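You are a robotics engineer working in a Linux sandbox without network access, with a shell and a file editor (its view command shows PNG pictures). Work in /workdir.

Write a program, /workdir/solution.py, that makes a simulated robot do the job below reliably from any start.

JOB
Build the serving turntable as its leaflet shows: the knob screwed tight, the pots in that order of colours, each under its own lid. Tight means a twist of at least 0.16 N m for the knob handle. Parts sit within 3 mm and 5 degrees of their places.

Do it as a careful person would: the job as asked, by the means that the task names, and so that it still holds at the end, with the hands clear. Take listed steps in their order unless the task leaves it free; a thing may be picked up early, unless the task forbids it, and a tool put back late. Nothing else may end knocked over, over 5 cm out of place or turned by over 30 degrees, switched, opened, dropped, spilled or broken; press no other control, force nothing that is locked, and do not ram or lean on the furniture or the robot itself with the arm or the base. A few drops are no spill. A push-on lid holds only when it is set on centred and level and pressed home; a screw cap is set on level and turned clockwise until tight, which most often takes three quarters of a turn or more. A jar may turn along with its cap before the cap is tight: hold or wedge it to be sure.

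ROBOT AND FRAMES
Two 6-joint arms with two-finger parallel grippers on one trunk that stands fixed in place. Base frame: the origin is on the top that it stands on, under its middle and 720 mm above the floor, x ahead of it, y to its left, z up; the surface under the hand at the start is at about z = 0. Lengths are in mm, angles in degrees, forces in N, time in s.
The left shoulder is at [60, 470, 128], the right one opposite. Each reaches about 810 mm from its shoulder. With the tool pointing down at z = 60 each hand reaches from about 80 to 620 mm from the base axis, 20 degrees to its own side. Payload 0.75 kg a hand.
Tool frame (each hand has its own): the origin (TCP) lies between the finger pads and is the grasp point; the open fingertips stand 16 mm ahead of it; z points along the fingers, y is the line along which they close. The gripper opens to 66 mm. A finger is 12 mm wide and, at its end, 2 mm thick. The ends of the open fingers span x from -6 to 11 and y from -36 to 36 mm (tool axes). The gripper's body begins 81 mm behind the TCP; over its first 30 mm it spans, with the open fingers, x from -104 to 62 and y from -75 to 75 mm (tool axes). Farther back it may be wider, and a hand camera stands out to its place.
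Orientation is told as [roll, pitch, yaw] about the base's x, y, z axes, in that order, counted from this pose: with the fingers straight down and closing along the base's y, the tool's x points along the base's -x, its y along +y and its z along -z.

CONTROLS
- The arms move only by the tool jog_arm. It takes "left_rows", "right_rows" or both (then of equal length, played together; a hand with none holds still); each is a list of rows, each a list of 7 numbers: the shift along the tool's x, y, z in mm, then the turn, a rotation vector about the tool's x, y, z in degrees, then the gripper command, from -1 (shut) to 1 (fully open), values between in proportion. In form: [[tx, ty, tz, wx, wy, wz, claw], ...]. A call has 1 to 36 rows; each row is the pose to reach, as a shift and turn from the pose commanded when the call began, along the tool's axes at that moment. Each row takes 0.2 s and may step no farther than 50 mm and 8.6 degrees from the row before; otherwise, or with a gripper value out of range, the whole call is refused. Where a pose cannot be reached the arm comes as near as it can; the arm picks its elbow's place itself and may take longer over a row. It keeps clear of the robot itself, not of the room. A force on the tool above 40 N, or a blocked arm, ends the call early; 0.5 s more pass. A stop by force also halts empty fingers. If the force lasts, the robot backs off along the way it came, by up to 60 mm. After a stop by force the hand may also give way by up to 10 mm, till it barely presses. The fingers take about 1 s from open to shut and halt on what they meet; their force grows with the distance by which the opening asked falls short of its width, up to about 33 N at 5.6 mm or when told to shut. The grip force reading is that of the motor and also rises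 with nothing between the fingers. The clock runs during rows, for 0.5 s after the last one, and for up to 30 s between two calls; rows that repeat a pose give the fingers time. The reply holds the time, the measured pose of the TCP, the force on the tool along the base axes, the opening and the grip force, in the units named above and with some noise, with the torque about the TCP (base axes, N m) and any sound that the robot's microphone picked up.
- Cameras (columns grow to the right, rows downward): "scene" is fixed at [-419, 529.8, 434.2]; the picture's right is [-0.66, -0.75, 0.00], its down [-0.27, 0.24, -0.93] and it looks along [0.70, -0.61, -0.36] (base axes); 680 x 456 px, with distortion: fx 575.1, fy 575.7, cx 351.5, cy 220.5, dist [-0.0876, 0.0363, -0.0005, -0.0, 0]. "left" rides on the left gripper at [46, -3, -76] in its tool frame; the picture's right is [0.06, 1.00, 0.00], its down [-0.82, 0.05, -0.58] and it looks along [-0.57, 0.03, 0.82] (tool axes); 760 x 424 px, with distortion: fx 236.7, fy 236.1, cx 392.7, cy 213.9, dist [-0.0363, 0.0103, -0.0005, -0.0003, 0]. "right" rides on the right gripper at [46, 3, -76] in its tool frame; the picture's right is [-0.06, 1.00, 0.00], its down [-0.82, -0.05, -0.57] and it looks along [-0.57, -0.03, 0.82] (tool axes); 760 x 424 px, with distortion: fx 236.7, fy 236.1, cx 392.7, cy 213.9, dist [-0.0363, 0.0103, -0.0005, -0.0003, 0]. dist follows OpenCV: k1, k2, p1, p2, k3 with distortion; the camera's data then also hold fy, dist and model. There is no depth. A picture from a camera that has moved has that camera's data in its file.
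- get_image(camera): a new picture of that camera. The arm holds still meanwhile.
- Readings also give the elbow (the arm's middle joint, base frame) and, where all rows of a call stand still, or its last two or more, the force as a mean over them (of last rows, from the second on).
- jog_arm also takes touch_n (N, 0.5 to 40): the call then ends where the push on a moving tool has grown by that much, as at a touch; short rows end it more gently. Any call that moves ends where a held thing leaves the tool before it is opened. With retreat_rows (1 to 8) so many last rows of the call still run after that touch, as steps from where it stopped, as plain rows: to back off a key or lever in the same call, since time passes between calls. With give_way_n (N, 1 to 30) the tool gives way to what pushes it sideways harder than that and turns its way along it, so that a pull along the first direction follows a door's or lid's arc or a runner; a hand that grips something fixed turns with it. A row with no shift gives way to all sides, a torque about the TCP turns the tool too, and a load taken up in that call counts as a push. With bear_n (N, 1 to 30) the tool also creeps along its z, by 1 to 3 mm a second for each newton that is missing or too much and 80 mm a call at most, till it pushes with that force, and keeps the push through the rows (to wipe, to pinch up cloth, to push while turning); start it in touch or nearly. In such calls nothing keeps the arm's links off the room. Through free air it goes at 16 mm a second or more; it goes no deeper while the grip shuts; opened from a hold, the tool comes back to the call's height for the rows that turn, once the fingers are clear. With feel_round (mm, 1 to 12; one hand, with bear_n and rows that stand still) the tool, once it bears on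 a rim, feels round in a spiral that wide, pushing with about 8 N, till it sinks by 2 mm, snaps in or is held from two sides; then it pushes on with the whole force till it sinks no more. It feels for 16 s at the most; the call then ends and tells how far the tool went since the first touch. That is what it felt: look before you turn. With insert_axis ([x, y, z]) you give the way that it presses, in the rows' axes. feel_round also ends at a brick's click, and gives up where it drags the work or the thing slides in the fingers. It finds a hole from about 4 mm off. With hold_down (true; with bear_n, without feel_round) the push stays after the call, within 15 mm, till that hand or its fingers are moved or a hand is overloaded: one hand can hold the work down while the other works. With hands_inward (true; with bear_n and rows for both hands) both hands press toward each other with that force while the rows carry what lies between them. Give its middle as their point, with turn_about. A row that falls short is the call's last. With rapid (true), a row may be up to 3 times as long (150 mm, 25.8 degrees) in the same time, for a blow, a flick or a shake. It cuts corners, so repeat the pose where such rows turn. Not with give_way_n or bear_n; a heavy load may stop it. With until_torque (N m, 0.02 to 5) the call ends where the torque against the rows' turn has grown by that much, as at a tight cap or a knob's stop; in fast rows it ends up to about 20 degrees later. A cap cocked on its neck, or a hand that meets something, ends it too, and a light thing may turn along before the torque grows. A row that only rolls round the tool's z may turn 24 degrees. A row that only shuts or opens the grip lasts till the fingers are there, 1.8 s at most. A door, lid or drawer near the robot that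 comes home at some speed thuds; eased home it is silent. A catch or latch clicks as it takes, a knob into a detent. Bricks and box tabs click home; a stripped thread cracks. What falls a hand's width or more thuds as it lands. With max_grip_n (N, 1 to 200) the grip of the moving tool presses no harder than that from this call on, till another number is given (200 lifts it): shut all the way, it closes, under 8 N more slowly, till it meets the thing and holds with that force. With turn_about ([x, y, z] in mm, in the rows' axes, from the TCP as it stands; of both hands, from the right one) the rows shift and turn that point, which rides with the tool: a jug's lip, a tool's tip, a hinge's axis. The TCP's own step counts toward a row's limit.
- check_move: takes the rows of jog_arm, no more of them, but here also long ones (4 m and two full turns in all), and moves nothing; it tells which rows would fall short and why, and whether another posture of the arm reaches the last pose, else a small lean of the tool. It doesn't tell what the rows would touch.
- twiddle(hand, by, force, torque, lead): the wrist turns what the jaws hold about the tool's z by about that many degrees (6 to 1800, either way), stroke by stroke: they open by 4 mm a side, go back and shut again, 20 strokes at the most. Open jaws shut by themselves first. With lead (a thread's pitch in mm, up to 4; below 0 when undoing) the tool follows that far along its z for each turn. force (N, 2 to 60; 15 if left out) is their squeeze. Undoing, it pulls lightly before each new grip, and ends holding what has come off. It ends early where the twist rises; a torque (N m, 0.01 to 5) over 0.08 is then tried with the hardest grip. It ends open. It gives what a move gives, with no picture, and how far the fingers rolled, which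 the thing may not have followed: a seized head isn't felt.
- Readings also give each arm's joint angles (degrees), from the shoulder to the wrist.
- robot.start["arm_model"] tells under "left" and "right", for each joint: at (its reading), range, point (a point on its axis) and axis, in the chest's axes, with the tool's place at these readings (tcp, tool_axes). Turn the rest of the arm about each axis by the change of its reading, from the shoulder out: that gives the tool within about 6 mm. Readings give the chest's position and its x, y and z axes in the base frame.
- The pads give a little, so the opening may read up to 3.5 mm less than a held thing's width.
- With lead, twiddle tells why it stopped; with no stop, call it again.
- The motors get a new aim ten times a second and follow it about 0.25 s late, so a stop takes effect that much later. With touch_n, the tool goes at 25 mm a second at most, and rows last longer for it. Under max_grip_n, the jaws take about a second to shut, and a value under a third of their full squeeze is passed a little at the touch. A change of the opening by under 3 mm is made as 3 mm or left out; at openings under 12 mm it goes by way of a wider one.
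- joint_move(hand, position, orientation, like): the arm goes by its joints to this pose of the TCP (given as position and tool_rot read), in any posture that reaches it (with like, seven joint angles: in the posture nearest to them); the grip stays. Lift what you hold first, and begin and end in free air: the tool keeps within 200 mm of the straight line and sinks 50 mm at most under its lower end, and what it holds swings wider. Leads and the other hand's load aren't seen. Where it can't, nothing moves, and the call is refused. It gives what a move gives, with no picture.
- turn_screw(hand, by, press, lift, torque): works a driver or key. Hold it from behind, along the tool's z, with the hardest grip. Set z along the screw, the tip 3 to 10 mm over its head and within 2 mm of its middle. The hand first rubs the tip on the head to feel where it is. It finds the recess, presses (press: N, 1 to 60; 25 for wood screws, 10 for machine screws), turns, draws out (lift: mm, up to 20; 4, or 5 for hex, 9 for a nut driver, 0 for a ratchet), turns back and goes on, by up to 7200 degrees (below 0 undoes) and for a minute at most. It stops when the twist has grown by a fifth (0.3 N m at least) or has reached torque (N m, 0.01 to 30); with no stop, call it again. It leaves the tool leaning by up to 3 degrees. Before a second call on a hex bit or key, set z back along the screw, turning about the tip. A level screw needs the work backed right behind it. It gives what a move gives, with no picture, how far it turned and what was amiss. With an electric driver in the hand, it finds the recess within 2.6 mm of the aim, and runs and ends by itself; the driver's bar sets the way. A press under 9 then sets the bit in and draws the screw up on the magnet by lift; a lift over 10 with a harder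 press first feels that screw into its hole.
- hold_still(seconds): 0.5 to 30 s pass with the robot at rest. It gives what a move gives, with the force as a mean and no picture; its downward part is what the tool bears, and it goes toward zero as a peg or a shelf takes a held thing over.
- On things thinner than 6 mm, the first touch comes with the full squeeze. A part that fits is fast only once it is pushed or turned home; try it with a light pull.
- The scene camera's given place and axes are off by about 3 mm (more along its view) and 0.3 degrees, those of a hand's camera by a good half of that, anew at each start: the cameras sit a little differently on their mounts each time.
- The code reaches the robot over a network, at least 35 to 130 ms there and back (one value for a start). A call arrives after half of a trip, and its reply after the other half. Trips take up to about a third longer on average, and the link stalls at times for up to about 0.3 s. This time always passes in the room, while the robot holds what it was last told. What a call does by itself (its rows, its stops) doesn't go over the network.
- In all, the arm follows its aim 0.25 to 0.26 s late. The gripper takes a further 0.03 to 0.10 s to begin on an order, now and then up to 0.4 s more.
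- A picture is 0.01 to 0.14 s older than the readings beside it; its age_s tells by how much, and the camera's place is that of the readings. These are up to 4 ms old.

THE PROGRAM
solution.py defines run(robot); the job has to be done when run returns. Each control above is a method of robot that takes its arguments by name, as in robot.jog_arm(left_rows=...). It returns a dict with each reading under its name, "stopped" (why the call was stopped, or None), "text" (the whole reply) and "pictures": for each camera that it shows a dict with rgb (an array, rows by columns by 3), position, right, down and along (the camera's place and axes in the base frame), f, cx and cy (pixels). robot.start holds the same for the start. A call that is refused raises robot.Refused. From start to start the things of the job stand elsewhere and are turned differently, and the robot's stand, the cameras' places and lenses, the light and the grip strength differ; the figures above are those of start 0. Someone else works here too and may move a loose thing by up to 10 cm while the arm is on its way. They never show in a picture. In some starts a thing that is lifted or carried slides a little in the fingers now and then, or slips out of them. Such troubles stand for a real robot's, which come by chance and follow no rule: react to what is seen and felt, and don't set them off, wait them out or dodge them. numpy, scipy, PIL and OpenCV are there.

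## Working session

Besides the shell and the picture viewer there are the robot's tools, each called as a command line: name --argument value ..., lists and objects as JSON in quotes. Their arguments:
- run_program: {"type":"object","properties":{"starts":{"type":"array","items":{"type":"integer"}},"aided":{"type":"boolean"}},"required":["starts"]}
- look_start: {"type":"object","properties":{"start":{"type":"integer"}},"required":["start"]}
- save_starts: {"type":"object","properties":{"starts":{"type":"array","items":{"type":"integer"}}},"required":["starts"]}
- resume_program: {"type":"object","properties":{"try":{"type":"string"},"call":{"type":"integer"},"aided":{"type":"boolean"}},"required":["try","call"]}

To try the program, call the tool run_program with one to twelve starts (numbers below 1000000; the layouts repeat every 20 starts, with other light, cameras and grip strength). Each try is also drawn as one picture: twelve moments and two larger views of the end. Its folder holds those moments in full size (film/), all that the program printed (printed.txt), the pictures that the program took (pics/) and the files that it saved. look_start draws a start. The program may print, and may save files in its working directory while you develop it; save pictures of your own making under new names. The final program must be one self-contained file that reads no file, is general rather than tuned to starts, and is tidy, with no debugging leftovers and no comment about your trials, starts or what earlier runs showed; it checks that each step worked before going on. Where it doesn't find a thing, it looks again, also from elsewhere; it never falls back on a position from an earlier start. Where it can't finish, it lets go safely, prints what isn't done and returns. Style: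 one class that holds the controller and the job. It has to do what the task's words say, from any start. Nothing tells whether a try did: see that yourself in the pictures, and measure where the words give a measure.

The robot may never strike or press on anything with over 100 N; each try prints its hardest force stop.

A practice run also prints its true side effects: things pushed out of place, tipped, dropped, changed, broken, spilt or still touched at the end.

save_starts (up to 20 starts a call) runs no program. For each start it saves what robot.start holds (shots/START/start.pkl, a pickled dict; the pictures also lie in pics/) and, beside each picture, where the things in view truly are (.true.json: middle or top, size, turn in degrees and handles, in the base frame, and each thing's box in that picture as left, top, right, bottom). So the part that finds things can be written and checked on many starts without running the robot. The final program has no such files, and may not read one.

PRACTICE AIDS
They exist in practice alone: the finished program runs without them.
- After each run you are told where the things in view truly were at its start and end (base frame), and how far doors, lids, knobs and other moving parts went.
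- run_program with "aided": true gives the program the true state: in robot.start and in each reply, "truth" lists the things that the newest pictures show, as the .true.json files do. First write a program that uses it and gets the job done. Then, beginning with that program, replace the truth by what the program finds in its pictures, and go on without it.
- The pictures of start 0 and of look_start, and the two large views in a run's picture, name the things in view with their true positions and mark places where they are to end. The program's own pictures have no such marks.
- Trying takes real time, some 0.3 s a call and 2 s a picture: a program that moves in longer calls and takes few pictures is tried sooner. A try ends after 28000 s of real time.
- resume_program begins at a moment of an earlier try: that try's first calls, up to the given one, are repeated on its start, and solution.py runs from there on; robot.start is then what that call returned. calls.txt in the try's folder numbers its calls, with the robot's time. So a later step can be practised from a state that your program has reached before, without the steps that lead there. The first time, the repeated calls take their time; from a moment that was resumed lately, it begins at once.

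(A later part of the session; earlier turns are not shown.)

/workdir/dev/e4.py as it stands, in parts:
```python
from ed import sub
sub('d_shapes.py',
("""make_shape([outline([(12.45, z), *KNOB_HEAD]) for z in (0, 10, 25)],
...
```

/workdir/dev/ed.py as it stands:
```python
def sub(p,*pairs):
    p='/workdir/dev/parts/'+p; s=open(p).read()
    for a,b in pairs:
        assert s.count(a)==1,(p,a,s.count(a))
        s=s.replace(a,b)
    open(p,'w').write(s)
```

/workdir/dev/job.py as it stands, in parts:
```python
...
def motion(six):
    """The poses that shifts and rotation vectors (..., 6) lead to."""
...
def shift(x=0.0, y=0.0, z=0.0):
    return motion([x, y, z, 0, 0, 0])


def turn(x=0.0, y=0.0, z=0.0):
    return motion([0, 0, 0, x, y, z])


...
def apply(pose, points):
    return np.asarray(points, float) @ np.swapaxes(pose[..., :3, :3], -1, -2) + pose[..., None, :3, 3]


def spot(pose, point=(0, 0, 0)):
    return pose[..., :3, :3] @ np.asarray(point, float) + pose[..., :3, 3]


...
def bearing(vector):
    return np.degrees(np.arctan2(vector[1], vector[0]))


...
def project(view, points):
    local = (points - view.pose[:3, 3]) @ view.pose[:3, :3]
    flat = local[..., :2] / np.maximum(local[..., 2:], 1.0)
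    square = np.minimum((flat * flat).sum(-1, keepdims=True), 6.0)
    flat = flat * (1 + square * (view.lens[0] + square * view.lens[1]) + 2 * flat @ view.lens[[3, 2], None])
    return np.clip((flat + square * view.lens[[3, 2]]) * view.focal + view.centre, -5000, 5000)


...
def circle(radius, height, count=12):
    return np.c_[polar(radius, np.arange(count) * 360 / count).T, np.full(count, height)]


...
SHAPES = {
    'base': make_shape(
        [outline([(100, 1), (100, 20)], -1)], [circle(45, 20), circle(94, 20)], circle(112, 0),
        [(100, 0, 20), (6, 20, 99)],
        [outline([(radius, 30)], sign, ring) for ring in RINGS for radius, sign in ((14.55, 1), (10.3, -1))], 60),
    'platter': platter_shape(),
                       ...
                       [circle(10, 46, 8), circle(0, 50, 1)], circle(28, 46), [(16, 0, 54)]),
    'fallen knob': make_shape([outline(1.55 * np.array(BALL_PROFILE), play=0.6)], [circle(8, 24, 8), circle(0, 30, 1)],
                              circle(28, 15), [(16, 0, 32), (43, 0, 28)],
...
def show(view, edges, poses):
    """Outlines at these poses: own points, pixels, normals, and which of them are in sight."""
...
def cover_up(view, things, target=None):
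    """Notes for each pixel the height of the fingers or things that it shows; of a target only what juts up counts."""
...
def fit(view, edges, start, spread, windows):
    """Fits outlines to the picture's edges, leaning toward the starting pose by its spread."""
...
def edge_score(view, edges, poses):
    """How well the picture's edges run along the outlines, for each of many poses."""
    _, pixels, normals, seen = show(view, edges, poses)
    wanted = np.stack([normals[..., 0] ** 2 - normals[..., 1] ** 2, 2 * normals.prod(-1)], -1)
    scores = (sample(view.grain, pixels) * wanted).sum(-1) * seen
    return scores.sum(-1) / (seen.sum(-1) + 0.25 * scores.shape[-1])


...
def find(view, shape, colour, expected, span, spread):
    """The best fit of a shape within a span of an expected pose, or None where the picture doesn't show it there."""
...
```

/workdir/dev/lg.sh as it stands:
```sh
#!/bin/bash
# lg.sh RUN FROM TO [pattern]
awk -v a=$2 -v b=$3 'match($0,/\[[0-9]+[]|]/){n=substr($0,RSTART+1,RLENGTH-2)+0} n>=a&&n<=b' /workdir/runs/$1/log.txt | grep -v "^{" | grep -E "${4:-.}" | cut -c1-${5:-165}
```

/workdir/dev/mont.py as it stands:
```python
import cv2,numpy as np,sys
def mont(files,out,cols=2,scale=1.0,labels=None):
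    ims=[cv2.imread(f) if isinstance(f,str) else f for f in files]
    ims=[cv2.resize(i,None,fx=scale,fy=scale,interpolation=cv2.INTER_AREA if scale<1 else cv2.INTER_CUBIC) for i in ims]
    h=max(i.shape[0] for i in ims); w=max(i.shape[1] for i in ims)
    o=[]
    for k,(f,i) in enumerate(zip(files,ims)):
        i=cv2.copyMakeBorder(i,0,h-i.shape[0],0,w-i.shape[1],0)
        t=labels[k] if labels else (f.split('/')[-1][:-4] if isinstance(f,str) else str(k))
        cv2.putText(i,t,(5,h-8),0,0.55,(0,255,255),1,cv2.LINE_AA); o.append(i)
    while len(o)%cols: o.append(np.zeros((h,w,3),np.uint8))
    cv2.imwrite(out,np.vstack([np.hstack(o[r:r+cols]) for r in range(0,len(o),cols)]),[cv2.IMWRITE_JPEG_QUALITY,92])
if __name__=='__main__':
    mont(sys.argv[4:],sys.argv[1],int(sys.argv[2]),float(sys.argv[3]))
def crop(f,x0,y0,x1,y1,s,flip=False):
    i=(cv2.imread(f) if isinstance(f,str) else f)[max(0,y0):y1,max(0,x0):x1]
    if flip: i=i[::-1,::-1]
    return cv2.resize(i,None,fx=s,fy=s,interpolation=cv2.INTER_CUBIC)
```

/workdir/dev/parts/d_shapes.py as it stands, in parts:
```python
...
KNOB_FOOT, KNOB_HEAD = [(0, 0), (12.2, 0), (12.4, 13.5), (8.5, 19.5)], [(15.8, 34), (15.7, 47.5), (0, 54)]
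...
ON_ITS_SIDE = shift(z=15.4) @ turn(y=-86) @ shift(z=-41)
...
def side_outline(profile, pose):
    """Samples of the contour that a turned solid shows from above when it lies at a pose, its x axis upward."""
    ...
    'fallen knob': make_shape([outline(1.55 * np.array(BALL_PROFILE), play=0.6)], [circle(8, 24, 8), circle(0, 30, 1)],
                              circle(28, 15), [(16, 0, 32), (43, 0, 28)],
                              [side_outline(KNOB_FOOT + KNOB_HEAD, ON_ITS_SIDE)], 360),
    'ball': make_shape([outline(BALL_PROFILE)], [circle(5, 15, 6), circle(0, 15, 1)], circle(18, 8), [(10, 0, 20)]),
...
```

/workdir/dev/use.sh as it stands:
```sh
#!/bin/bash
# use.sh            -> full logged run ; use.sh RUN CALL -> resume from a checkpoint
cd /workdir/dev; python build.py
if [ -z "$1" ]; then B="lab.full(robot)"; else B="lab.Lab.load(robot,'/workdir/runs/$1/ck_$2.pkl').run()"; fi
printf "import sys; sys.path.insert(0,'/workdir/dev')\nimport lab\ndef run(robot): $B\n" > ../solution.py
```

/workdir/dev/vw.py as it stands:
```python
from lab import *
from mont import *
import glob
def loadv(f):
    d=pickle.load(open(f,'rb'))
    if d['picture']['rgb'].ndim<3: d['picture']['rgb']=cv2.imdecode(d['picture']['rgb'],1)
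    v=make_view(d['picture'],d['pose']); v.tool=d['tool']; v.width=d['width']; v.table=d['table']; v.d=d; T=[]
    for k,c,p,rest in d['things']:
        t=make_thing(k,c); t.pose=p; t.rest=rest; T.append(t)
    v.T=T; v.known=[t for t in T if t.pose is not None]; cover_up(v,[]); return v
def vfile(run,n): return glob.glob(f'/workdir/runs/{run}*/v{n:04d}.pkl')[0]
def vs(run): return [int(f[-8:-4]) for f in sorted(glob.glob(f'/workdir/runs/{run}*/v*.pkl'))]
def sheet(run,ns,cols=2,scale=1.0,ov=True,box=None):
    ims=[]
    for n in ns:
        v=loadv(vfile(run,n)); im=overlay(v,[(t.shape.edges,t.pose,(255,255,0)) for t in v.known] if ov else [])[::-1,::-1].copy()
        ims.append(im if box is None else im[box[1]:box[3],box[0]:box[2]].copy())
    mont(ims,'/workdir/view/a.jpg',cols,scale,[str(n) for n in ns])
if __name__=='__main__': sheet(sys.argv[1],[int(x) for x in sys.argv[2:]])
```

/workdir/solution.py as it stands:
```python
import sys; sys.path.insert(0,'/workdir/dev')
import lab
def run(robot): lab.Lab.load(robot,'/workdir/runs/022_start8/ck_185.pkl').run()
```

```bash
cd /workdir/dev && cat > k8.py <<'EOF'
from vw import *
import job
F=SHAPES['fallen knob']; ims=[];L=[]
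for n in (197,200,203,206,209,218,221):
    v=loadv(vfile('025_start8',n)); cover_up(v,[t for t in v.known if t.kind!='knob'])
    P=shift(524,-429.6)@turn(z=149); r=fit(v,F.edges,P,(50,50,1.5,.3,.3,20),(5,3,2,2))
    q=find(v,F,'walnut',P,12,(50,50,1.5,.3,.3,20))
    r0=fit(v,F.rims,P,(50,50,1.5,.3,.3,.01),(4,))
    Ps=r0.pose@motion(np.outer(np.arange(-180,180),np.eye(6)[5])); sc=edge_score(v,F.edges,Ps)
    print(n,spot(r.pose),bearing(r.pose[:3,0]).round(),round(r.support,2),'find',q and (spot(q.pose),bearing(q.pose[:3,0]).round(),round(q.support,2)),'rims',spot(r0.pose),edge_score(v,F.rims,P[None]),'yaw',sc.argmax()-180,sc.max().round(2),sc[180].round(2),edge_score(v,F.edges,r.pose[None]))
    p=project(v,apply(r.pose,[(12,0,15)]))[0].astype(int); h=int(45*236/np.linalg.norm(spot(r.relative)))
    im=np.pad(v.picture['rgb'][...,::-1],((99,99),(99,99),(0,0)))[p[1]+99-h:p[1]+99+h,p[0]+99-h:p[0]+99+h]; f=340/(2*h)
    im=cv2.resize(im,(340,340),interpolation=cv2.INTER_CUBIC)
    for q in (show(v,F.edges,r.pose)[1]-p+h+.5)*f: cv2.circle(im,tuple(q.astype(int).tolist()),1,(255,255,0),-1)
    ims.append(im[::-1,::-1].copy()); L.append(str(n))
mont(ims,'/workdir/view/a.jpg',4,1.0,L)
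EOF
python k8.py
```

```text
197 [ 523.3 -429.3    1. ] 148.0 0.75 find (array([ 523.4, -429.3,    0.9]), np.float64(148.0), np.float64(0.71)) rims [ 523.9 -429.2    0.5] [0.4] yaw 0 0.34 0.34 [0.3]
200 [ 524.3 -430.     2.4] 148.0 0.7 find (array([ 524.2, -429.4,   -0.9]), np.float64(148.0), np.float64(0.71)) rims [ 522.9 -429.     0.8] [0.4] yaw 0 0.37 0.37 [0.4]
203 [ 524.2 -429.5   -0.1] 149.0 0.67 find (array([ 524.2, -429.5,   -0.1]), np.float64(149.0), np.float64(0.66)) rims [ 522.4 -429.2    2.2] [0.3] yaw 0 0.32 0.32 [0.4]
206 [ 524.  -429.2   -0.1] 149.0 0.65 find (array([ 523.9, -429.2,   -0.1]), np.float64(148.0), np.float64(0.65)) rims [ 522.5 -429.     2.3] [0.3] yaw 0 0.32 0.32 [0.3]
209 [ 524.5 -430.     3.4] 148.0 0.68 find (array([ 524.1, -429.3,   -0.9]), np.float64(148.0), np.float64(0.7)) rims [ 522.7 -428.8    1.1] [0.3] yaw 0 0.36 0.36 [0.4]
218 [ 524.4 -430.2    2.7] 148.0 0.74 find (array([ 524.5, -430.3,    3.3]), np.float64(148.0), np.float64(0.76)) rims [ 522.9 -429.2    0.6] [0.4] yaw 0 0.37 0.37 [0.4]
221 [ 524.4 -430.1    1.1] 148.0 0.75 find (array([ 524.3, -430. ,    0.8]), np.float64(148.0), np.float64(0.73)) rims [ 522.7 -428.9    0.4] [0.4] yaw 0 0.34 0.34 [0.4]
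```

View /workdir/view/a.jpg

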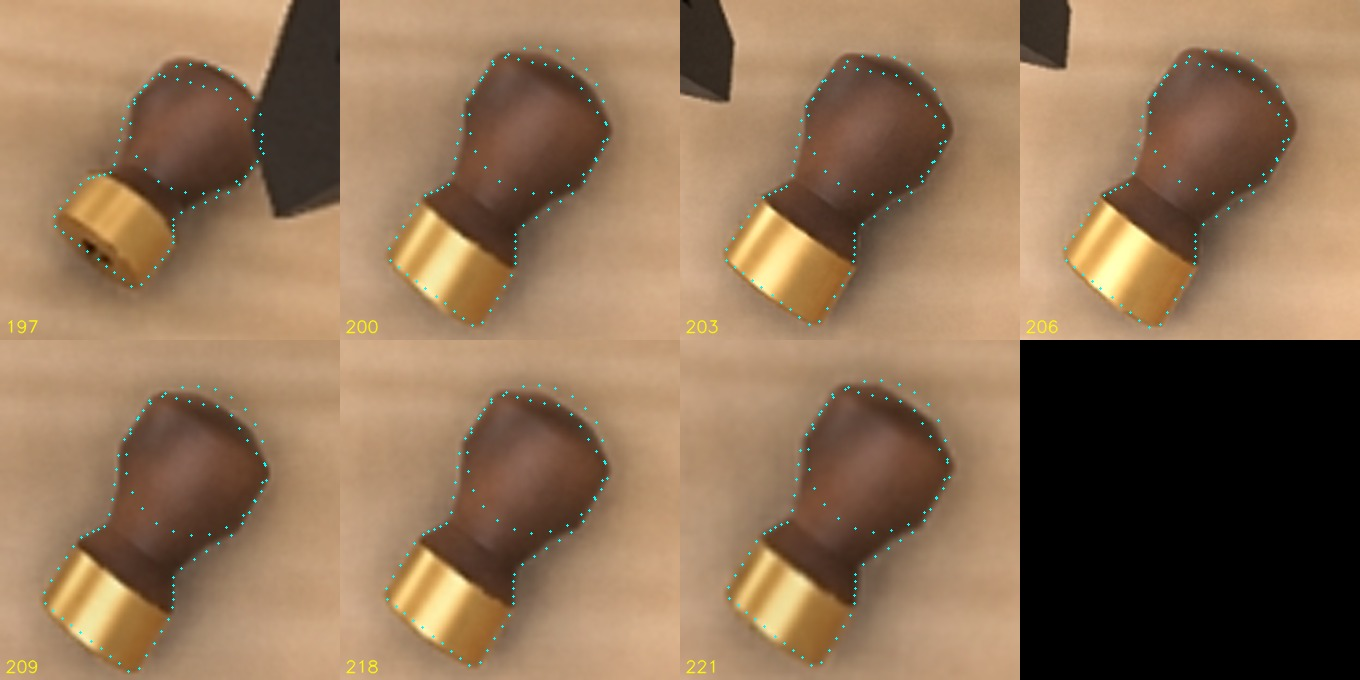

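```bash
cd /workdir/dev && python - <<'EOF'
from ed import sub
sub('d_shapes.py',("""                              circle(28, 15), [(16, 0, 32), (43, 0, 28)],
                              [side_outline(KNOB_FOOT + KNOB_HEAD, ON_ITS_SIDE)], 360),""",
"""                              circle(28, 15), [(43, 0, 32)], [side_outline(KNOB_FOOT + KNOB_HEAD, ON_ITS_SIDE)], 360),"""))
EOF
./use.sh
```

```text
(no output)
```

run_program --starts '[9,6,7,10]'

```text
start 9: the program ran to its end; ended at 784 s after 557 calls; force stops 0; side effects: none; picture: runs/026_start9/film.png
truly, at the start (base frame, mm): turntable base middle [275.0, -95.0, 50.0], turned -86.0 degrees; steel ball middle [158.0, 340.0, 21.0], turned -82.0 degrees; steel ball middle [165.0, 289.0, 21.0], turned -82.0 degrees; steel ball middle [171.0, 237.0, 21.0], turned -82.0 degrees; steel ball middle [178.0, 186.0, 21.0], turned -82.0 degrees; steel ball middle [185.0, 134.0, 21.0], turned -82.0 degrees; steel ball middle [192.0, 83.0, 21.0], turned -82.0 degrees; platter middle [350.0, 177.0, 22.0], turned -87.0 degrees; relish pot middle [407.0, -253.0, 21.0], turned -90.0 degrees; pot lid middle [196.0, -445.0, 16.0], turned -101.0 degrees; relish pot middle [436.0, -154.0, 21.0], turned -78.0 degrees; pot lid middle [162.0, -263.0, 16.0], turned -67.0 degrees; relish pot middle [323.0, -274.0, 21.0], turned -92.0 degrees; pot lid middle [291.0, -442.0, 16.0], turned -58.0 degrees; relish pot middle [489.0, -342.0, 21.0], turned -84.0 degrees; pot lid middle [161.0, -356.0, 16.0], turned -93.0 degrees
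truly, at the end (base frame, mm): turntable base middle [274.0, -96.0, 50.0], turned -87.0 degrees; platter middle [274.0, -97.0, 64.0], turned -112.0 degrees; relish pot middle [324.0, -37.0, 73.0], turned -34.0 degrees; pot lid middle [324.0, -36.0, 102.0], turned -104.0 degrees; relish pot middle [233.0, -29.0, 73.0], turned -30.0 degrees; pot lid middle [234.0, -29.0, 102.0], turned -61.0 degrees; relish pot middle [200.0, -115.0, 73.0], turned -100.0 degrees; pot lid middle [200.0, -115.0, 102.0], turned 8.0 degrees; relish pot middle [269.0, -172.0, 73.0], turned -46.0 degrees; pot lid middle [270.0, -172.0, 102.0], turned -87.0 degrees; relish pot middle [347.0, -124.0, 73.0], turned -91.0 degrees; pot lid middle [347.0, -123.0, 102.0], turned -70.0 degrees; knob handle middle [274.0, -96.0, 114.0], turned -67.0 degrees; rosette middle [280.0, 430.0, 8.0], turned -90.0 degrees; rosette middle [340.0, 430.0, 8.0], turned -90.0 degrees; ceiling beam middle [320.0, 491.0, 15.0], turned 0.0 degrees
[245] Setback: the knob is not where it was
The turntable is built.

start 6: the program ran to its end; ended at 866 s after 626 calls; force stops 0; side effects: none; picture: runs/026_start6/film.png
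truly, at the start (base frame, mm): turntable base middle [331.0, -21.0, 50.0], turned -93.0 degrees; steel ball middle [123.0, 312.0, 21.0], turned -103.0 degrees; steel ball middle [112.0, 261.0, 21.0], turned -103.0 degrees; steel ball middle [100.0, 210.0, 21.0], turned -103.0 degrees; steel ball middle [89.0, 160.0, 21.0], turned -103.0 degrees; steel ball middle [77.0, 109.0, 21.0], turned -103.0 degrees; platter middle [345.0, 291.0, 22.0], turned -101.0 degrees; relish pot middle [415.0, -185.0, 21.0], turned -95.0 degrees; pot lid middle [95.0, -317.0, 16.0], turned -106.0 degrees; relish pot middle [493.0, -172.0, 21.0], turned -88.0 degrees; pot lid middle [118.0, -140.0, 16.0], turned -77.0 degrees; relish pot middle [297.0, -178.0, 21.0], turned -99.0 degrees; pot lid middle [225.0, -376.0, 16.0], turned -81.0 degrees; relish pot middle [527.0, -271.0, 21.0], turned -98.0 degrees; pot lid middle [209.0, -284.0, 16.0], turned -107.0 degrees; relish pot middle [427.0, -274.0, 21.0], turned -110.0 degrees
truly, at the end (base frame, mm): turntable base middle [329.0, -26.0, 50.0], turned -141.0 degrees; platter middle [329.0, -25.0, 64.0], turned 137.0 degrees; relish pot middle [405.0, -12.0, 73.0], turned 67.0 degrees; pot lid middle [404.0, -12.0, 102.0], turned -4.0 degrees; relish pot middle [338.0, 50.0, 73.0], turned 60.0 degrees; pot lid middle [338.0, 51.0, 102.0], turned 16.0 degrees; relish pot middle [260.0, 6.0, 73.0], turned -147.0 degrees; pot lid middle [260.0, 5.0, 102.0], turned -43.0 degrees; relish pot middle [276.0, -81.0, 73.0], turned -113.0 degrees; pot lid middle [276.0, -82.0, 102.0], turned -119.0 degrees; relish pot middle [367.0, -92.0, 73.0], turned 52.0 degrees; pot lid middle [366.0, -92.0, 102.0], turned 45.0 degrees; knob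 handle middle [329.0, -26.0, 114.0], turned -109.0 degrees; rosette middle [280.0, 530.0, 8.0], turned -90.0 degrees; rosette middle [220.0, 530.0, 8.0], turned -90.0 degrees; rosette middle [340.0, 530.0, 8.0], turned -90.0 degrees
  [207] jog_arm STOP ar as the arm can: row 1 (row 1: the arm would meet the robot's body; short by 7.0 mm and 3.0 degrees) right_p
  [209] jog_arm STOP ar as the arm can: row 1 (row 1: the arm would meet the robot's body; short by 7.0 mm and 2.0 degrees) right_p
  [211] jog_arm STOP ar as the arm can: row 1 (row 1: the arm would meet the robot's body; short by 6.0 mm and 2.0 degrees) right_p
  [416] jog_arm STOP stopped in row 4 (right hand): the held thing left the tool; the commanded pose is now the measured one
[417] Setback: the right hand was stopped on its way
[570] Setback: the green lid is not where it was
The turntable is built.

start 7: the program ran to its end; ended at 172 s after 139 calls; force stops 0; side effects: none; picture: runs/026_start7/film.png
truly, at the start (base frame, mm): turntable base middle [345.0, 4.0, 50.0], turned -80.0 degrees; steel ball middle [92.0, 324.0, 21.0], turned -75.0 degrees; steel ball middle [105.0, 274.0, 21.0], turned -75.0 degrees; steel ball middle [119.0, 224.0, 21.0], turned -75.0 degrees; steel ball middle [133.0, 174.0, 21.0], turned -75.0 degrees; steel ball middle [147.0, 124.0, 21.0], turned -75.0 degrees; steel ball middle [161.0, 74.0, 21.0], turned -75.0 degrees; platter middle [334.0, 270.0, 22.0], turned -95.0 degrees; relish pot middle [401.0, -177.0, 21.0], turned -84.0 degrees; pot lid middle [142.0, -361.0, 16.0], turned -94.0 degrees; relish pot middle [526.0, -144.0, 21.0], turned -88.0 degrees; pot lid middle [123.0, -46.0, 16.0], turned -114.0 degrees; relish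 pot middle [303.0, -159.0, 21.0], turned -96.0 degrees; pot lid middle [236.0, -365.0, 16.0], turned -57.0 degrees; relish pot middle [516.0, -251.0, 21.0], turned -124.0 degrees; pot lid middle [142.0, -169.0, 16.0], turned -128.0 degrees
truly, at the end (base frame, mm): turntable base middle [345.0, 4.0, 50.0], turned -80.0 degrees; steel ball middle [92.0, 324.0, 21.0], turned -75.0 degrees; steel ball middle [105.0, 274.0, 21.0], turned -75.0 degrees; steel ball middle [119.0, 224.0, 21.0], turned -75.0 degrees; steel ball middle [133.0, 174.0, 21.0], turned -75.0 degrees; steel ball middle [147.0, 124.0, 21.0], turned -75.0 degrees; steel ball middle [161.0, 74.0, 21.0], turned -75.0 degrees; platter middle [334.0, 270.0, 22.0], turned -95.0 degrees; relish pot middle [401.0, -177.0, 21.0], turned -84.0 degrees; pot lid middle [142.0, -361.0, 16.0], turned -94.0 degrees; relish pot middle [526.0, -144.0, 21.0], turned -88.0 degrees; pot lid middle [123.0, -46.0, 16.0], turned -114.0 degrees; relish pot middle [303.0, -159.0, 21.0], turned -96.0 degrees; pot lid middle [236.0, -365.0, 16.0], turned -57.0 degrees; relish pot middle [516.0, -251.0, 21.0], turned -124.0 degrees; pot lid middle [142.0, -169.0, 16.0], turned -128.0 degrees
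Not done, as these were not found: ball. Not placed: platter, red pot, green pot, yellow pot, blue pot, white pot, red lid, green lid, yellow lid, blue lid, white lid, knob, ball, ball, ball, ball, ball, ball. The knob is not tight.

start 10: the program ran to its end; ended at 848 s after 600 calls; force stops 0; side effects: none; picture: runs/026_start10/film.png
truly, at the start (base frame, mm): turntable base middle [345.0, -5.0, 50.0], turned -78.0 degrees; steel ball middle [94.0, 288.0, 21.0], turned -80.0 degrees; steel ball middle [103.0, 237.0, 21.0], turned -80.0 degrees; steel ball middle [112.0, 186.0, 21.0], turned -80.0 degrees; steel ball middle [121.0, 135.0, 21.0], turned -80.0 degrees; steel ball middle [131.0, 83.0, 21.0], turned -80.0 degrees; steel ball middle [140.0, 32.0, 21.0], turned -80.0 degrees; platter middle [333.0, 285.0, 22.0], turned -79.0 degrees; relish pot middle [390.0, -170.0, 21.0], turned -91.0 degrees; pot lid middle [208.0, -340.0, 16.0], turned -74.0 degrees; relish pot middle [528.0, -149.0, 21.0], turned -100.0 degrees; pot lid middle [235.0, -183.0, 16.0], turned -96.0 degrees; relish pot middle [315.0, -170.0, 21.0], turned -95.0 degrees; pot lid middle [363.0, -376.0, 16.0], turned -71.0 degrees; relish pot middle [509.0, -267.0, 21.0], turned -92.0 degrees; relish pot middle [409.0, -267.0, 21.0], turned -117.0 degrees
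truly, at the end (base frame, mm): turntable base middle [328.0, -24.0, 50.0], turned -73.0 degrees; platter middle [329.0, -24.0, 64.0], turned -63.0 degrees; relish pot middle [315.0, 53.0, 73.0], turned 145.0 degrees; pot lid middle [315.0, 52.0, 102.0], turned 170.0 degrees; relish pot middle [253.0, -11.0, 73.0], turned 155.0 degrees; pot lid middle [253.0, -11.0, 102.0], turned 117.0 degrees; relish pot middle [294.0, -92.0, 73.0], turned -59.0 degrees; pot lid middle [294.0, -91.0, 102.0], turned -30.0 degrees; relish pot middle [382.0, -77.0, 73.0], turned -25.0 degrees; pot lid middle [382.0, -76.0, 102.0], turned -133.0 degrees; relish pot middle [396.0, 13.0, 73.0], turned 117.0 degrees; pot lid middle [395.0, 13.0, 102.0], turned 157.0 degrees; knob handle middle [328.0, -24.0, 114.0], turned -56.0 degrees; rosette middle [280.0, 530.0, 8.0], turned -90.0 degrees; rosette middle [220.0, 530.0, 8.0], turned -90.0 degrees; rosette middle [340.0, 530.0, 8.0], turned -90.0 degrees
[453] Setback: the red pot is not where it was
The turntable is built.
```

```bash
cd /workdir/dev && python dg.py 026 | cut -c1-520; ./lg.sh 026_start7 30 140 "look|ball" | grep -v "see ball none" | awk '/look/{printf "\n%s",$0;next}{sub(/^\[[^]]*\] */,"");sub(/ tilt.*/,"");printf " ; %s",$0}' | tr -s ' ' | sed 's/seen/v/g; s/ ball//g; s/ like / l/g; s/ sup / s/g' | cut -c1-330 | head -30; ./lg.sh 026_start6 195 214 "look|SETB|STEP|width|refused|shut|STOP" | cut -c1-130
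```

```text
026_start10 | 78:search 36 ; 453:!the red pot is not where it was ; 460:search 6
   ins [] refused 0 []
   twist 0.02 0.06 0.03 0.04 0.03 0.06 0.06 -0.01* 0.3 0.4 0.5
   grip []
026_start6 | 103:search 61 ; 207:STOP   [207] jog_arm STOP ar as t ; 209:STOP   [209] jog_arm STOP ar as t ; 211:STOP   [211] jog_arm STOP ar as t ; 416:STOP the held thing left the tool ; 417:!the right hand was stopped on its way ; 425:search 6 ; 570:!the green lid is not where it was ; 577:search 6
   ins [] refused 2 ['198']
   twist 0.09 0.03 0.08 0.06 0.07 0.05 0.1 0.06* 0.28 0.34 0.34
   grip []
026_start7 | 
   ins [] refused 0 []
   twist 
   grip []
026_start9 | 81:search 39 ; 245:!the knob is not where it was ; 252:search 6
   ins ['413:white pot s1'] refused 7 ['523', '529']
   twist 0.07 0.03 0.04 0.03 0.03 0.06 0.04 0.08* 0.31 0.4 0.26
   grip ['410:white pot[-1.0, -1.3, -4.9, -0.7, -0.5]']

[30|32s] look right [308.2 -69.6 184.3]
[33|36s] look right [298.4 -65.9 170.2]
[36|40s] look right [296. -66.4 170.1]
[39|43s] look right [ 277.5 -101.4 140.3]
[42|46s] look right [284.4 -87. 130.3]
[45|49s] look right [270.9 -69.9 230.6] ; FIND [135.9 179.2 11. ] v 1.00 s0.68 l0.88 ; FIND [163.8 77.7 11. ] v 1.00 s0.68 l0.87 ; FIND [149.6 126.4 11. ] v 1.00 s0.60 l0.87
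[48|54s] look right [ 410. -239.3 229.6]
[51|58s] look right [ 281.1 -299.7 239.7]
[54|62s] look right [ 140.3 -210.2 271.1] ; see [136.9 176.8 11. ] v 1.00 s0.68 l0.83 ; see [163.7 75.7 11. ] v 1.00 s0.57 l0.83 ; see [150.3 126.7 11. ] v 1.00 s0.64 l0.85
[59|70s] look left [270.8 69.4 230.5]
[62|74s] look left [409.6 239.3 230.2]
[65|77s] look left [281.1 299.5 239.5]
[68|81s] look left [140. 210. 270.] ; see [133.2 179.1 11. ] v 1.00 s0.72 l0.82 ; see [160.3 79. 11. ] v 1.00 s0.60 l0.82 ; see [147.1 128. 11. ] v 1.00 s0.53 l0.83 ; FIND [106.4 277.4 11. ] v 1.00 s0.79 l0.85 ; FIND [ 93. 327.7 11. ] v 1.00 s0.72 l0.87 ; FIND [119.7 227.7 11. ] v 1.00 s0.68 l0.81
[73|88s] look right [ 517.2 -248.5 157.3]
[76|91s] look right [ 478.5 -175.6 161.7]
[79|94s] look right [ 404.2 -174.3 161.4]
[82|98s] look right [ 238.2 -361.4 160.7]
[85|101s] look right [ 144.6 -357.4 159.8]
[90|109s] look left [106. 276.9 171.8] ; see [134.5 179.4 11. ] v 1.00 s0.64 l0.88 ; see [160.4 80.3 11. ] v 1.00 s0.76 l0.84 ; see [147.1 130.4 11. ] v 1.00 s0.76 l0.87 ; see [107.7 279.7 11. ] v 1.00 s0.53 l0.87 ; FIND [106.8 279.1 11. ] v 1.00 s0.57 l0.88 ; see [ 94.1 328.7 11. ] v 1.00 s0.76 l0.88 ; see [121.4 229.6 11. ] v 
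[95|118s] look right [170.5 -98.6 218. ]
[98|122s] look right [ 228.5 -429. 259.2]
[101|125s] look right [ 390.9 -400.8 220.4]
[104|128s] look right [ 369.4 -129.6 209. ]
[107|132s] look right [ 169.5 -298. 160.2]
[110|135s] look right [ 341.8 -331.5 161.4] ; FIND [628.8 -83.5 11. ] v 1.00 s0.53 l0.54
[113|140s] look right [ 513.7 -162.8 168.2]
[118|147s] look left [170.2 99.9 216.6] ; see [134.2 175.8 11. ] v 1.00 s0.79 l0.82 ; see [160.6 77.5 11. ] v 1.00 s0.76 l0.80 ; see [148.2 125.4 11. ] v 1.00 s0.72 l0.83 ; FIND [485.3 481.7 11. ] v 0.83 s0.58 l0.57
[121|152s] look left [485.9 482.9 167.9] ; FIND [549.6 520.4 11. ] v 1.00 s0.60 l0.53
[124|156s] look left [230.3 428.3 260.8] ; see [163.3 78.6 11. ] v 0.38 s0.70 l0.49 ; FIND [580.7 477. 11. ] v 1.00 s0.83 l0.57
[197|255s] look left [340.4  49.4  82. ]
=== STEP 197 placed 5 real 215
  [198] refused way row 20, 21, 22, 23, 24, 25, 26 (row 20: the arm would meet the robot's body; short by 14.0 mm and 0.0 degrees;
  [199] refused way row 22, 23, 24, 25, 26 (row 22: the arm would meet the robot's body; short by 11.0 mm and 0.0 degrees; no clea
[202|260s] look left [139.1 359.   69.4]
  [207] jog_arm STOP ar as the arm can: row 1 (row 1: the arm would meet the robot's body; short by 7.0 mm and 3.0 degrees) right_
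  [209] jog_arm STOP ar as the arm can: row 1 (row 1: the arm would meet the robot's body; short by 7.0 mm and 2.0 degrees) right_
  [211] jog_arm STOP ar as the arm can: row 1 (row 1: the arm would meet the robot's body; short by 6.0 mm and 2.0 degrees) right_
[212|270s] shut on ball lean 9 j6 3 in tool [ 4.5 -0.2 12.9]
[213|271s]   width 18.3
```

```bash
cd /workdir/dev && python -c "
from vw import *
sheet('026_start7',[68,90,118,124],2,1.0)"; ./lg.sh 026_start7 90 90 ball; ./lg.sh 026_start7 118 118 ball;  ./lg.sh 026_start6 44 104 "look|FIND ball" | awk '/look/{printf "\n%s",$0;next}{sub(/^\[[^]]*\] */,"");sub(/ tilt.*/,"");printf " ; %s",$0}' | tr -s ' ' | sed 's/seen/v/g; s/ ball//g; s/ like / l/g; s/ sup / s/g' | cut -c1-250; grep -m1 "^{" ../runs/026_start6/log.txt | sed 's/.*} //'
```

```text
[90|109s]   see ball [134.5 179.4  11. ] seen 1.00 sup 0.64 like 0.88 tilt 0.0 d=[1.3 0.3 0. ]
[90|109s]   see ball [160.4  80.3  11. ] seen 1.00 sup 0.76 like 0.84 tilt 0.0 d=[ 0.1  1.2 -0. ]
[90|109s]   see ball [147.1 130.4  11. ] seen 1.00 sup 0.76 like 0.87 tilt 0.0 d=[-3.2  3.7 -0. ]
[90|109s]   see ball [107.7 279.7  11. ] seen 1.00 sup 0.53 like 0.87 tilt 0.0 d=[ 1.2  2.3 -0. ]
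[90|109s]   FIND ball [106.8 279.1  11. ] seen 1.00 sup 0.57 like 0.88 tilt 0.0
[90|109s]   see ball [ 94.1 328.7  11. ] seen 1.00 sup 0.76 like 0.88 tilt 0.0 d=[1.1 1.  0. ]
[90|109s]   see ball [121.4 229.6  11. ] seen 1.00 sup 0.68 like 0.88 tilt 0.0 d=[1.8 1.9 0. ]
[118|147s]   see ball [134.2 175.8  11. ] seen 1.00 sup 0.79 like 0.82 tilt 0.0 d=[-0.2 -3.6  0. ]
[118|147s]   see ball [160.6  77.5  11. ] seen 1.00 sup 0.76 like 0.80 tilt 0.0 d=[ 0.3 -1.5 -0. ]
[118|147s]   see ball [148.2 125.4  11. ] seen 1.00 sup 0.72 like 0.83 tilt 0.0 d=[-2.1 -1.3  0. ]
[118|147s]   FIND ball [485.3 481.7  11. ] seen 0.83 sup 0.58 like 0.57 tilt 0.0
[118|147s]   see ball none
[118|147s]   see ball none

[45|48s] look right [268.8 -70.5 230.7] ; FIND [102.1 209.9 11. ] v 0.58 s0.79 l0.84
[48|52s] look right [ 409. -238.9 231.6]
[51|57s] look right [ 280.1 -302.1 240.6]
[54|60s] look right [ 139.2 -209.5 270.3] ; FIND [ 77.4 107.8 11. ] v 0.83 s0.71 l0.83 ; FIND [ 89.2 158.6 11. ] v 1.00 s0.72 l0.84
[59|68s] look left [271.1 71.9 230.1] ; FIND [ 129.4 -117. 11. ] v 0.38 s0.52 l0.46 ; FIND [ 129.4 -117. 11. ] v 0.38 s0.52 l0.46 ; FIND [ 129.4 -117.2 11. ] v 0.38 s0.52 l0.46 ; FIND [ 129.4 -117.2 11. ] v 0.38 s0.52 l0.46 ; FIND [ 129.4 -117.2 11. 
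[62|72s] look left [410.8 239.7 231.7]
[65|75s] look left [280.3 299.5 238.2] ; FIND [578.1 495.3 11. ] v 1.00 s0.83 l0.51 ; FIND [578.1 495.3 11. ] v 1.00 s0.83 l0.51 ; FIND [578.1 495.3 11. ] v 1.00 s0.83 l0.51 ; FIND [578.1 495.3 11. ] v 1.00 s0.83 l0.51 ; FIND [578.1 495.3 11. ] v 1.0
[68|78s] look left [138.4 209.1 270.3] ; FIND [111.8 261.9 11. ] v 1.00 s0.76 l0.84 ; FIND [135.7 363.3 11. ] v 1.00 s0.64 l0.85 ; FIND [102.7 213.4 11. ] v 1.00 s0.60 l0.83 ; FIND [125.3 313.1 11. ] v 1.00 s0.57 l0.88 ; FIND [ 91.5 162. 11. ] v 1.00
[73|86s] look right [ 94.4 -310.4 160.9]
[78|94s] look left [ 79.2 107.1 171.8] ; FIND [ 78.7 112. 11. ] v 1.00 s0.53 l0.87 ; FIND [ 78.7 112. 11. ] v 1.00 s0.53 l0.87 ; FIND [ 78.7 112. 11. ] v 1.00 s0.53 l0.87 ; FIND [ 78.7 112. 11. ] v 1.00 s0.53 l0.87 ; FIND [ 78.7 112. 11. ] v 1.00 s0.
[81|97s] look left [114.3 262.8 171.4] ; FIND [ 78.5 109.1 11. ] v 1.00 s0.60 l0.83 ; FIND [112.2 263.3 11. ] v 1.00 s0.57 l0.87 ; FIND [112.2 263.2 11. ] v 1.00 s0.57 l0.87
[84|100s] look left [ 78.6 112.5 172.5]
[87|104s] look left [138.7 358.8 172.4] ; FIND [114.4 264.5 11. ] v 0.50 s0.69 l0.69
[90|107s] look left [115.5 264.6 175.8]
[93|109s] look left [102.3 213.4 171.6] ; FIND [ 76.8 113.7 11. ] v 1.00 s0.53 l0.87
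[98|116s] look right [ 170. -103. 219.9] ; FIND [ 78.1 110.7 11. ] v 1.00 s0.68 l0.87
[103|124s] look left [ 78.7 107. 169.8]
[(78, 112), (111, 262), (136, 365), (103, 213), (123, 313), (89, 162)]
```

View /workdir/view/a.jpg

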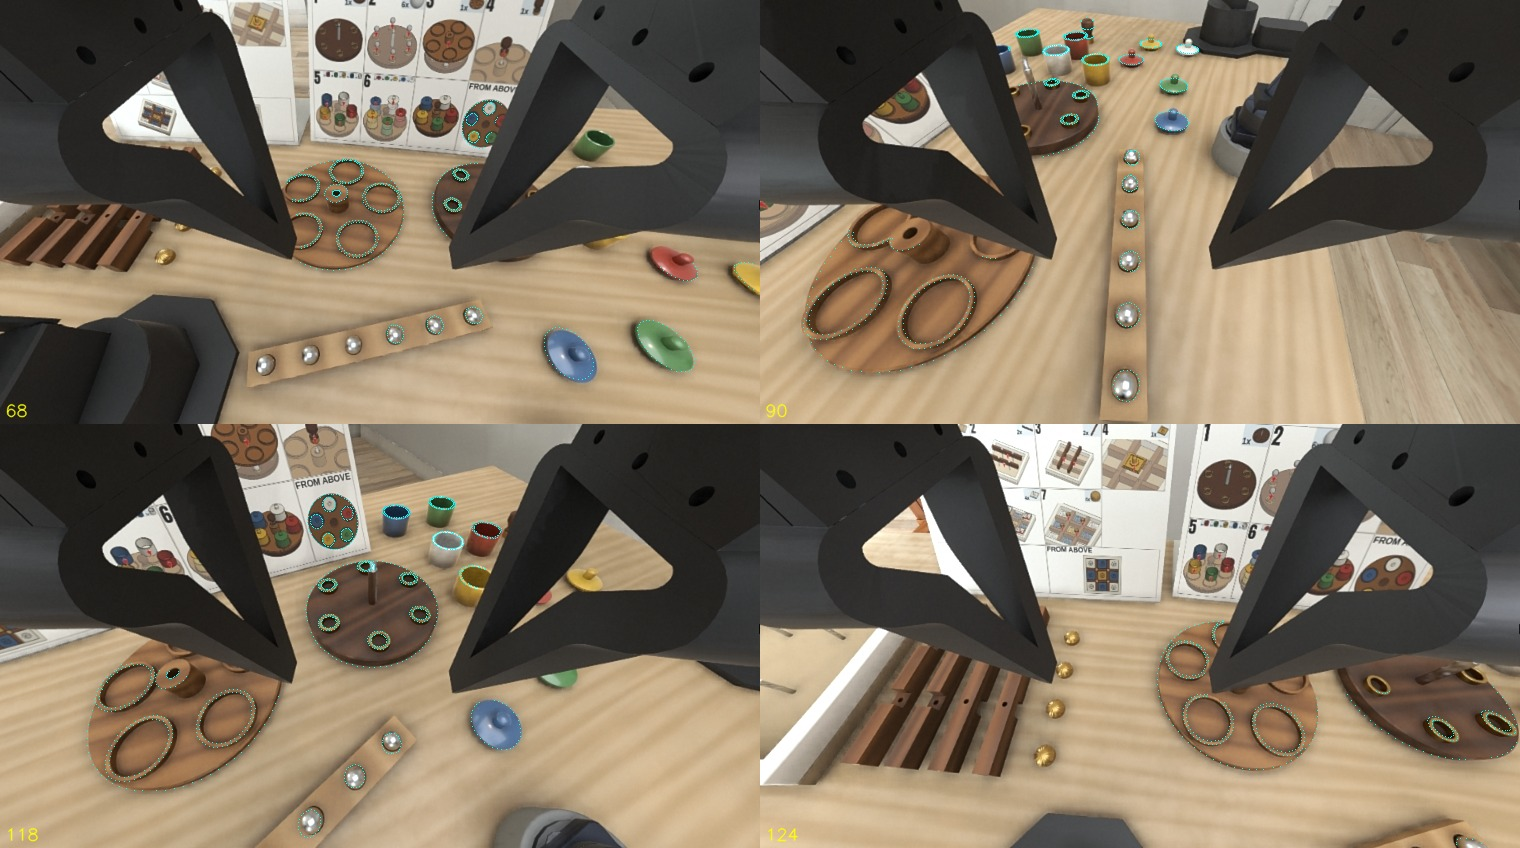

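```bash
cd /workdir; ls; ls dev dev/parts; wc -l dev/parts/*.py; cat dev/use.sh; cat dev/build.py
```

```text
dev
pics
runs
shots
solution.py
start0
view
dev:
__pycache__
an1.py
an2.py
build.py
c1.py
c2.py
chk_S.pkl
dg.py
e1.py
e2.py
e3.py
e4.py
ed.py
errfit.py
errfit2.py
exp1.py
exp2.py
exp3.py
exp4.py
exp5.py
exp6.py
exp7.py
exp8.py
exp9.py
fing.py
fing2.py
fing3.py
g1.py
g2.py
g3.py
g4.py
g5.py
geo.py
job.py
k1.py
k2.py
k3.py
k4.py
k5.py
k6.py
k7.py
k8.py
kD.pkl
kin.py
lab.py
labels.pkl
leaf1.py
leaf_106.pkl
leaf_119.pkl
leaf_203.pkl
leaf_205.pkl
leaf_208.pkl
leaf_209.pkl
leaf_215.pkl
leaf_217.pkl
lg.sh
mont.py
off1.py
off2.py
off3.py
off4.py
off5.py
off6.py
p1.py
p2.py
p3.py
p4.py
parts
parts_020
parts_021
posefit.py
poses_005_0.pkl
poses_005_3.pkl
poses_005_5.pkl
tab.py
use.sh
views_106.pkl
views_119.pkl
views_203.pkl
views_205.pkl
views_208.pkl
views_209.pkl
views_215.pkl
views_217.pkl
vis0.py
vw.py

dev/parts:
a_geometry.py
b_arms.py
c_pictures.py
d_shapes.py
e_room.py
f_job.py
  102 dev/parts/a_geometry.py
  115 dev/parts/b_arms.py
   89 dev/parts/c_pictures.py
  295 dev/parts/d_shapes.py
  128 dev/parts/e_room.py
  843 dev/parts/f_job.py
 1572 total
#!/bin/bash
# use.sh            -> full logged run ; use.sh RUN CALL -> resume from a checkpoint
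cd /workdir/dev; python build.py
if [ -z "$1" ]; then B="lab.full(robot)"; else B="lab.Lab.load(robot,'/workdir/runs/$1/ck_$2.pkl').run()"; fi
printf "import sys; sys.path.insert(0,'/workdir/dev')\nimport lab\ndef run(robot): $B\n" > ../solution.py
import glob,sys
s=''.join(open(f).read().rstrip('\n')+'\n\n\n' for f in sorted(glob.glob('/workdir/dev/parts/*.py'))).rstrip('\n')+'\n'
open('/workdir/dev/job.py','w').write(s)
if len(sys.argv)>1: open('/workdir/solution.py','w').write(s)
```

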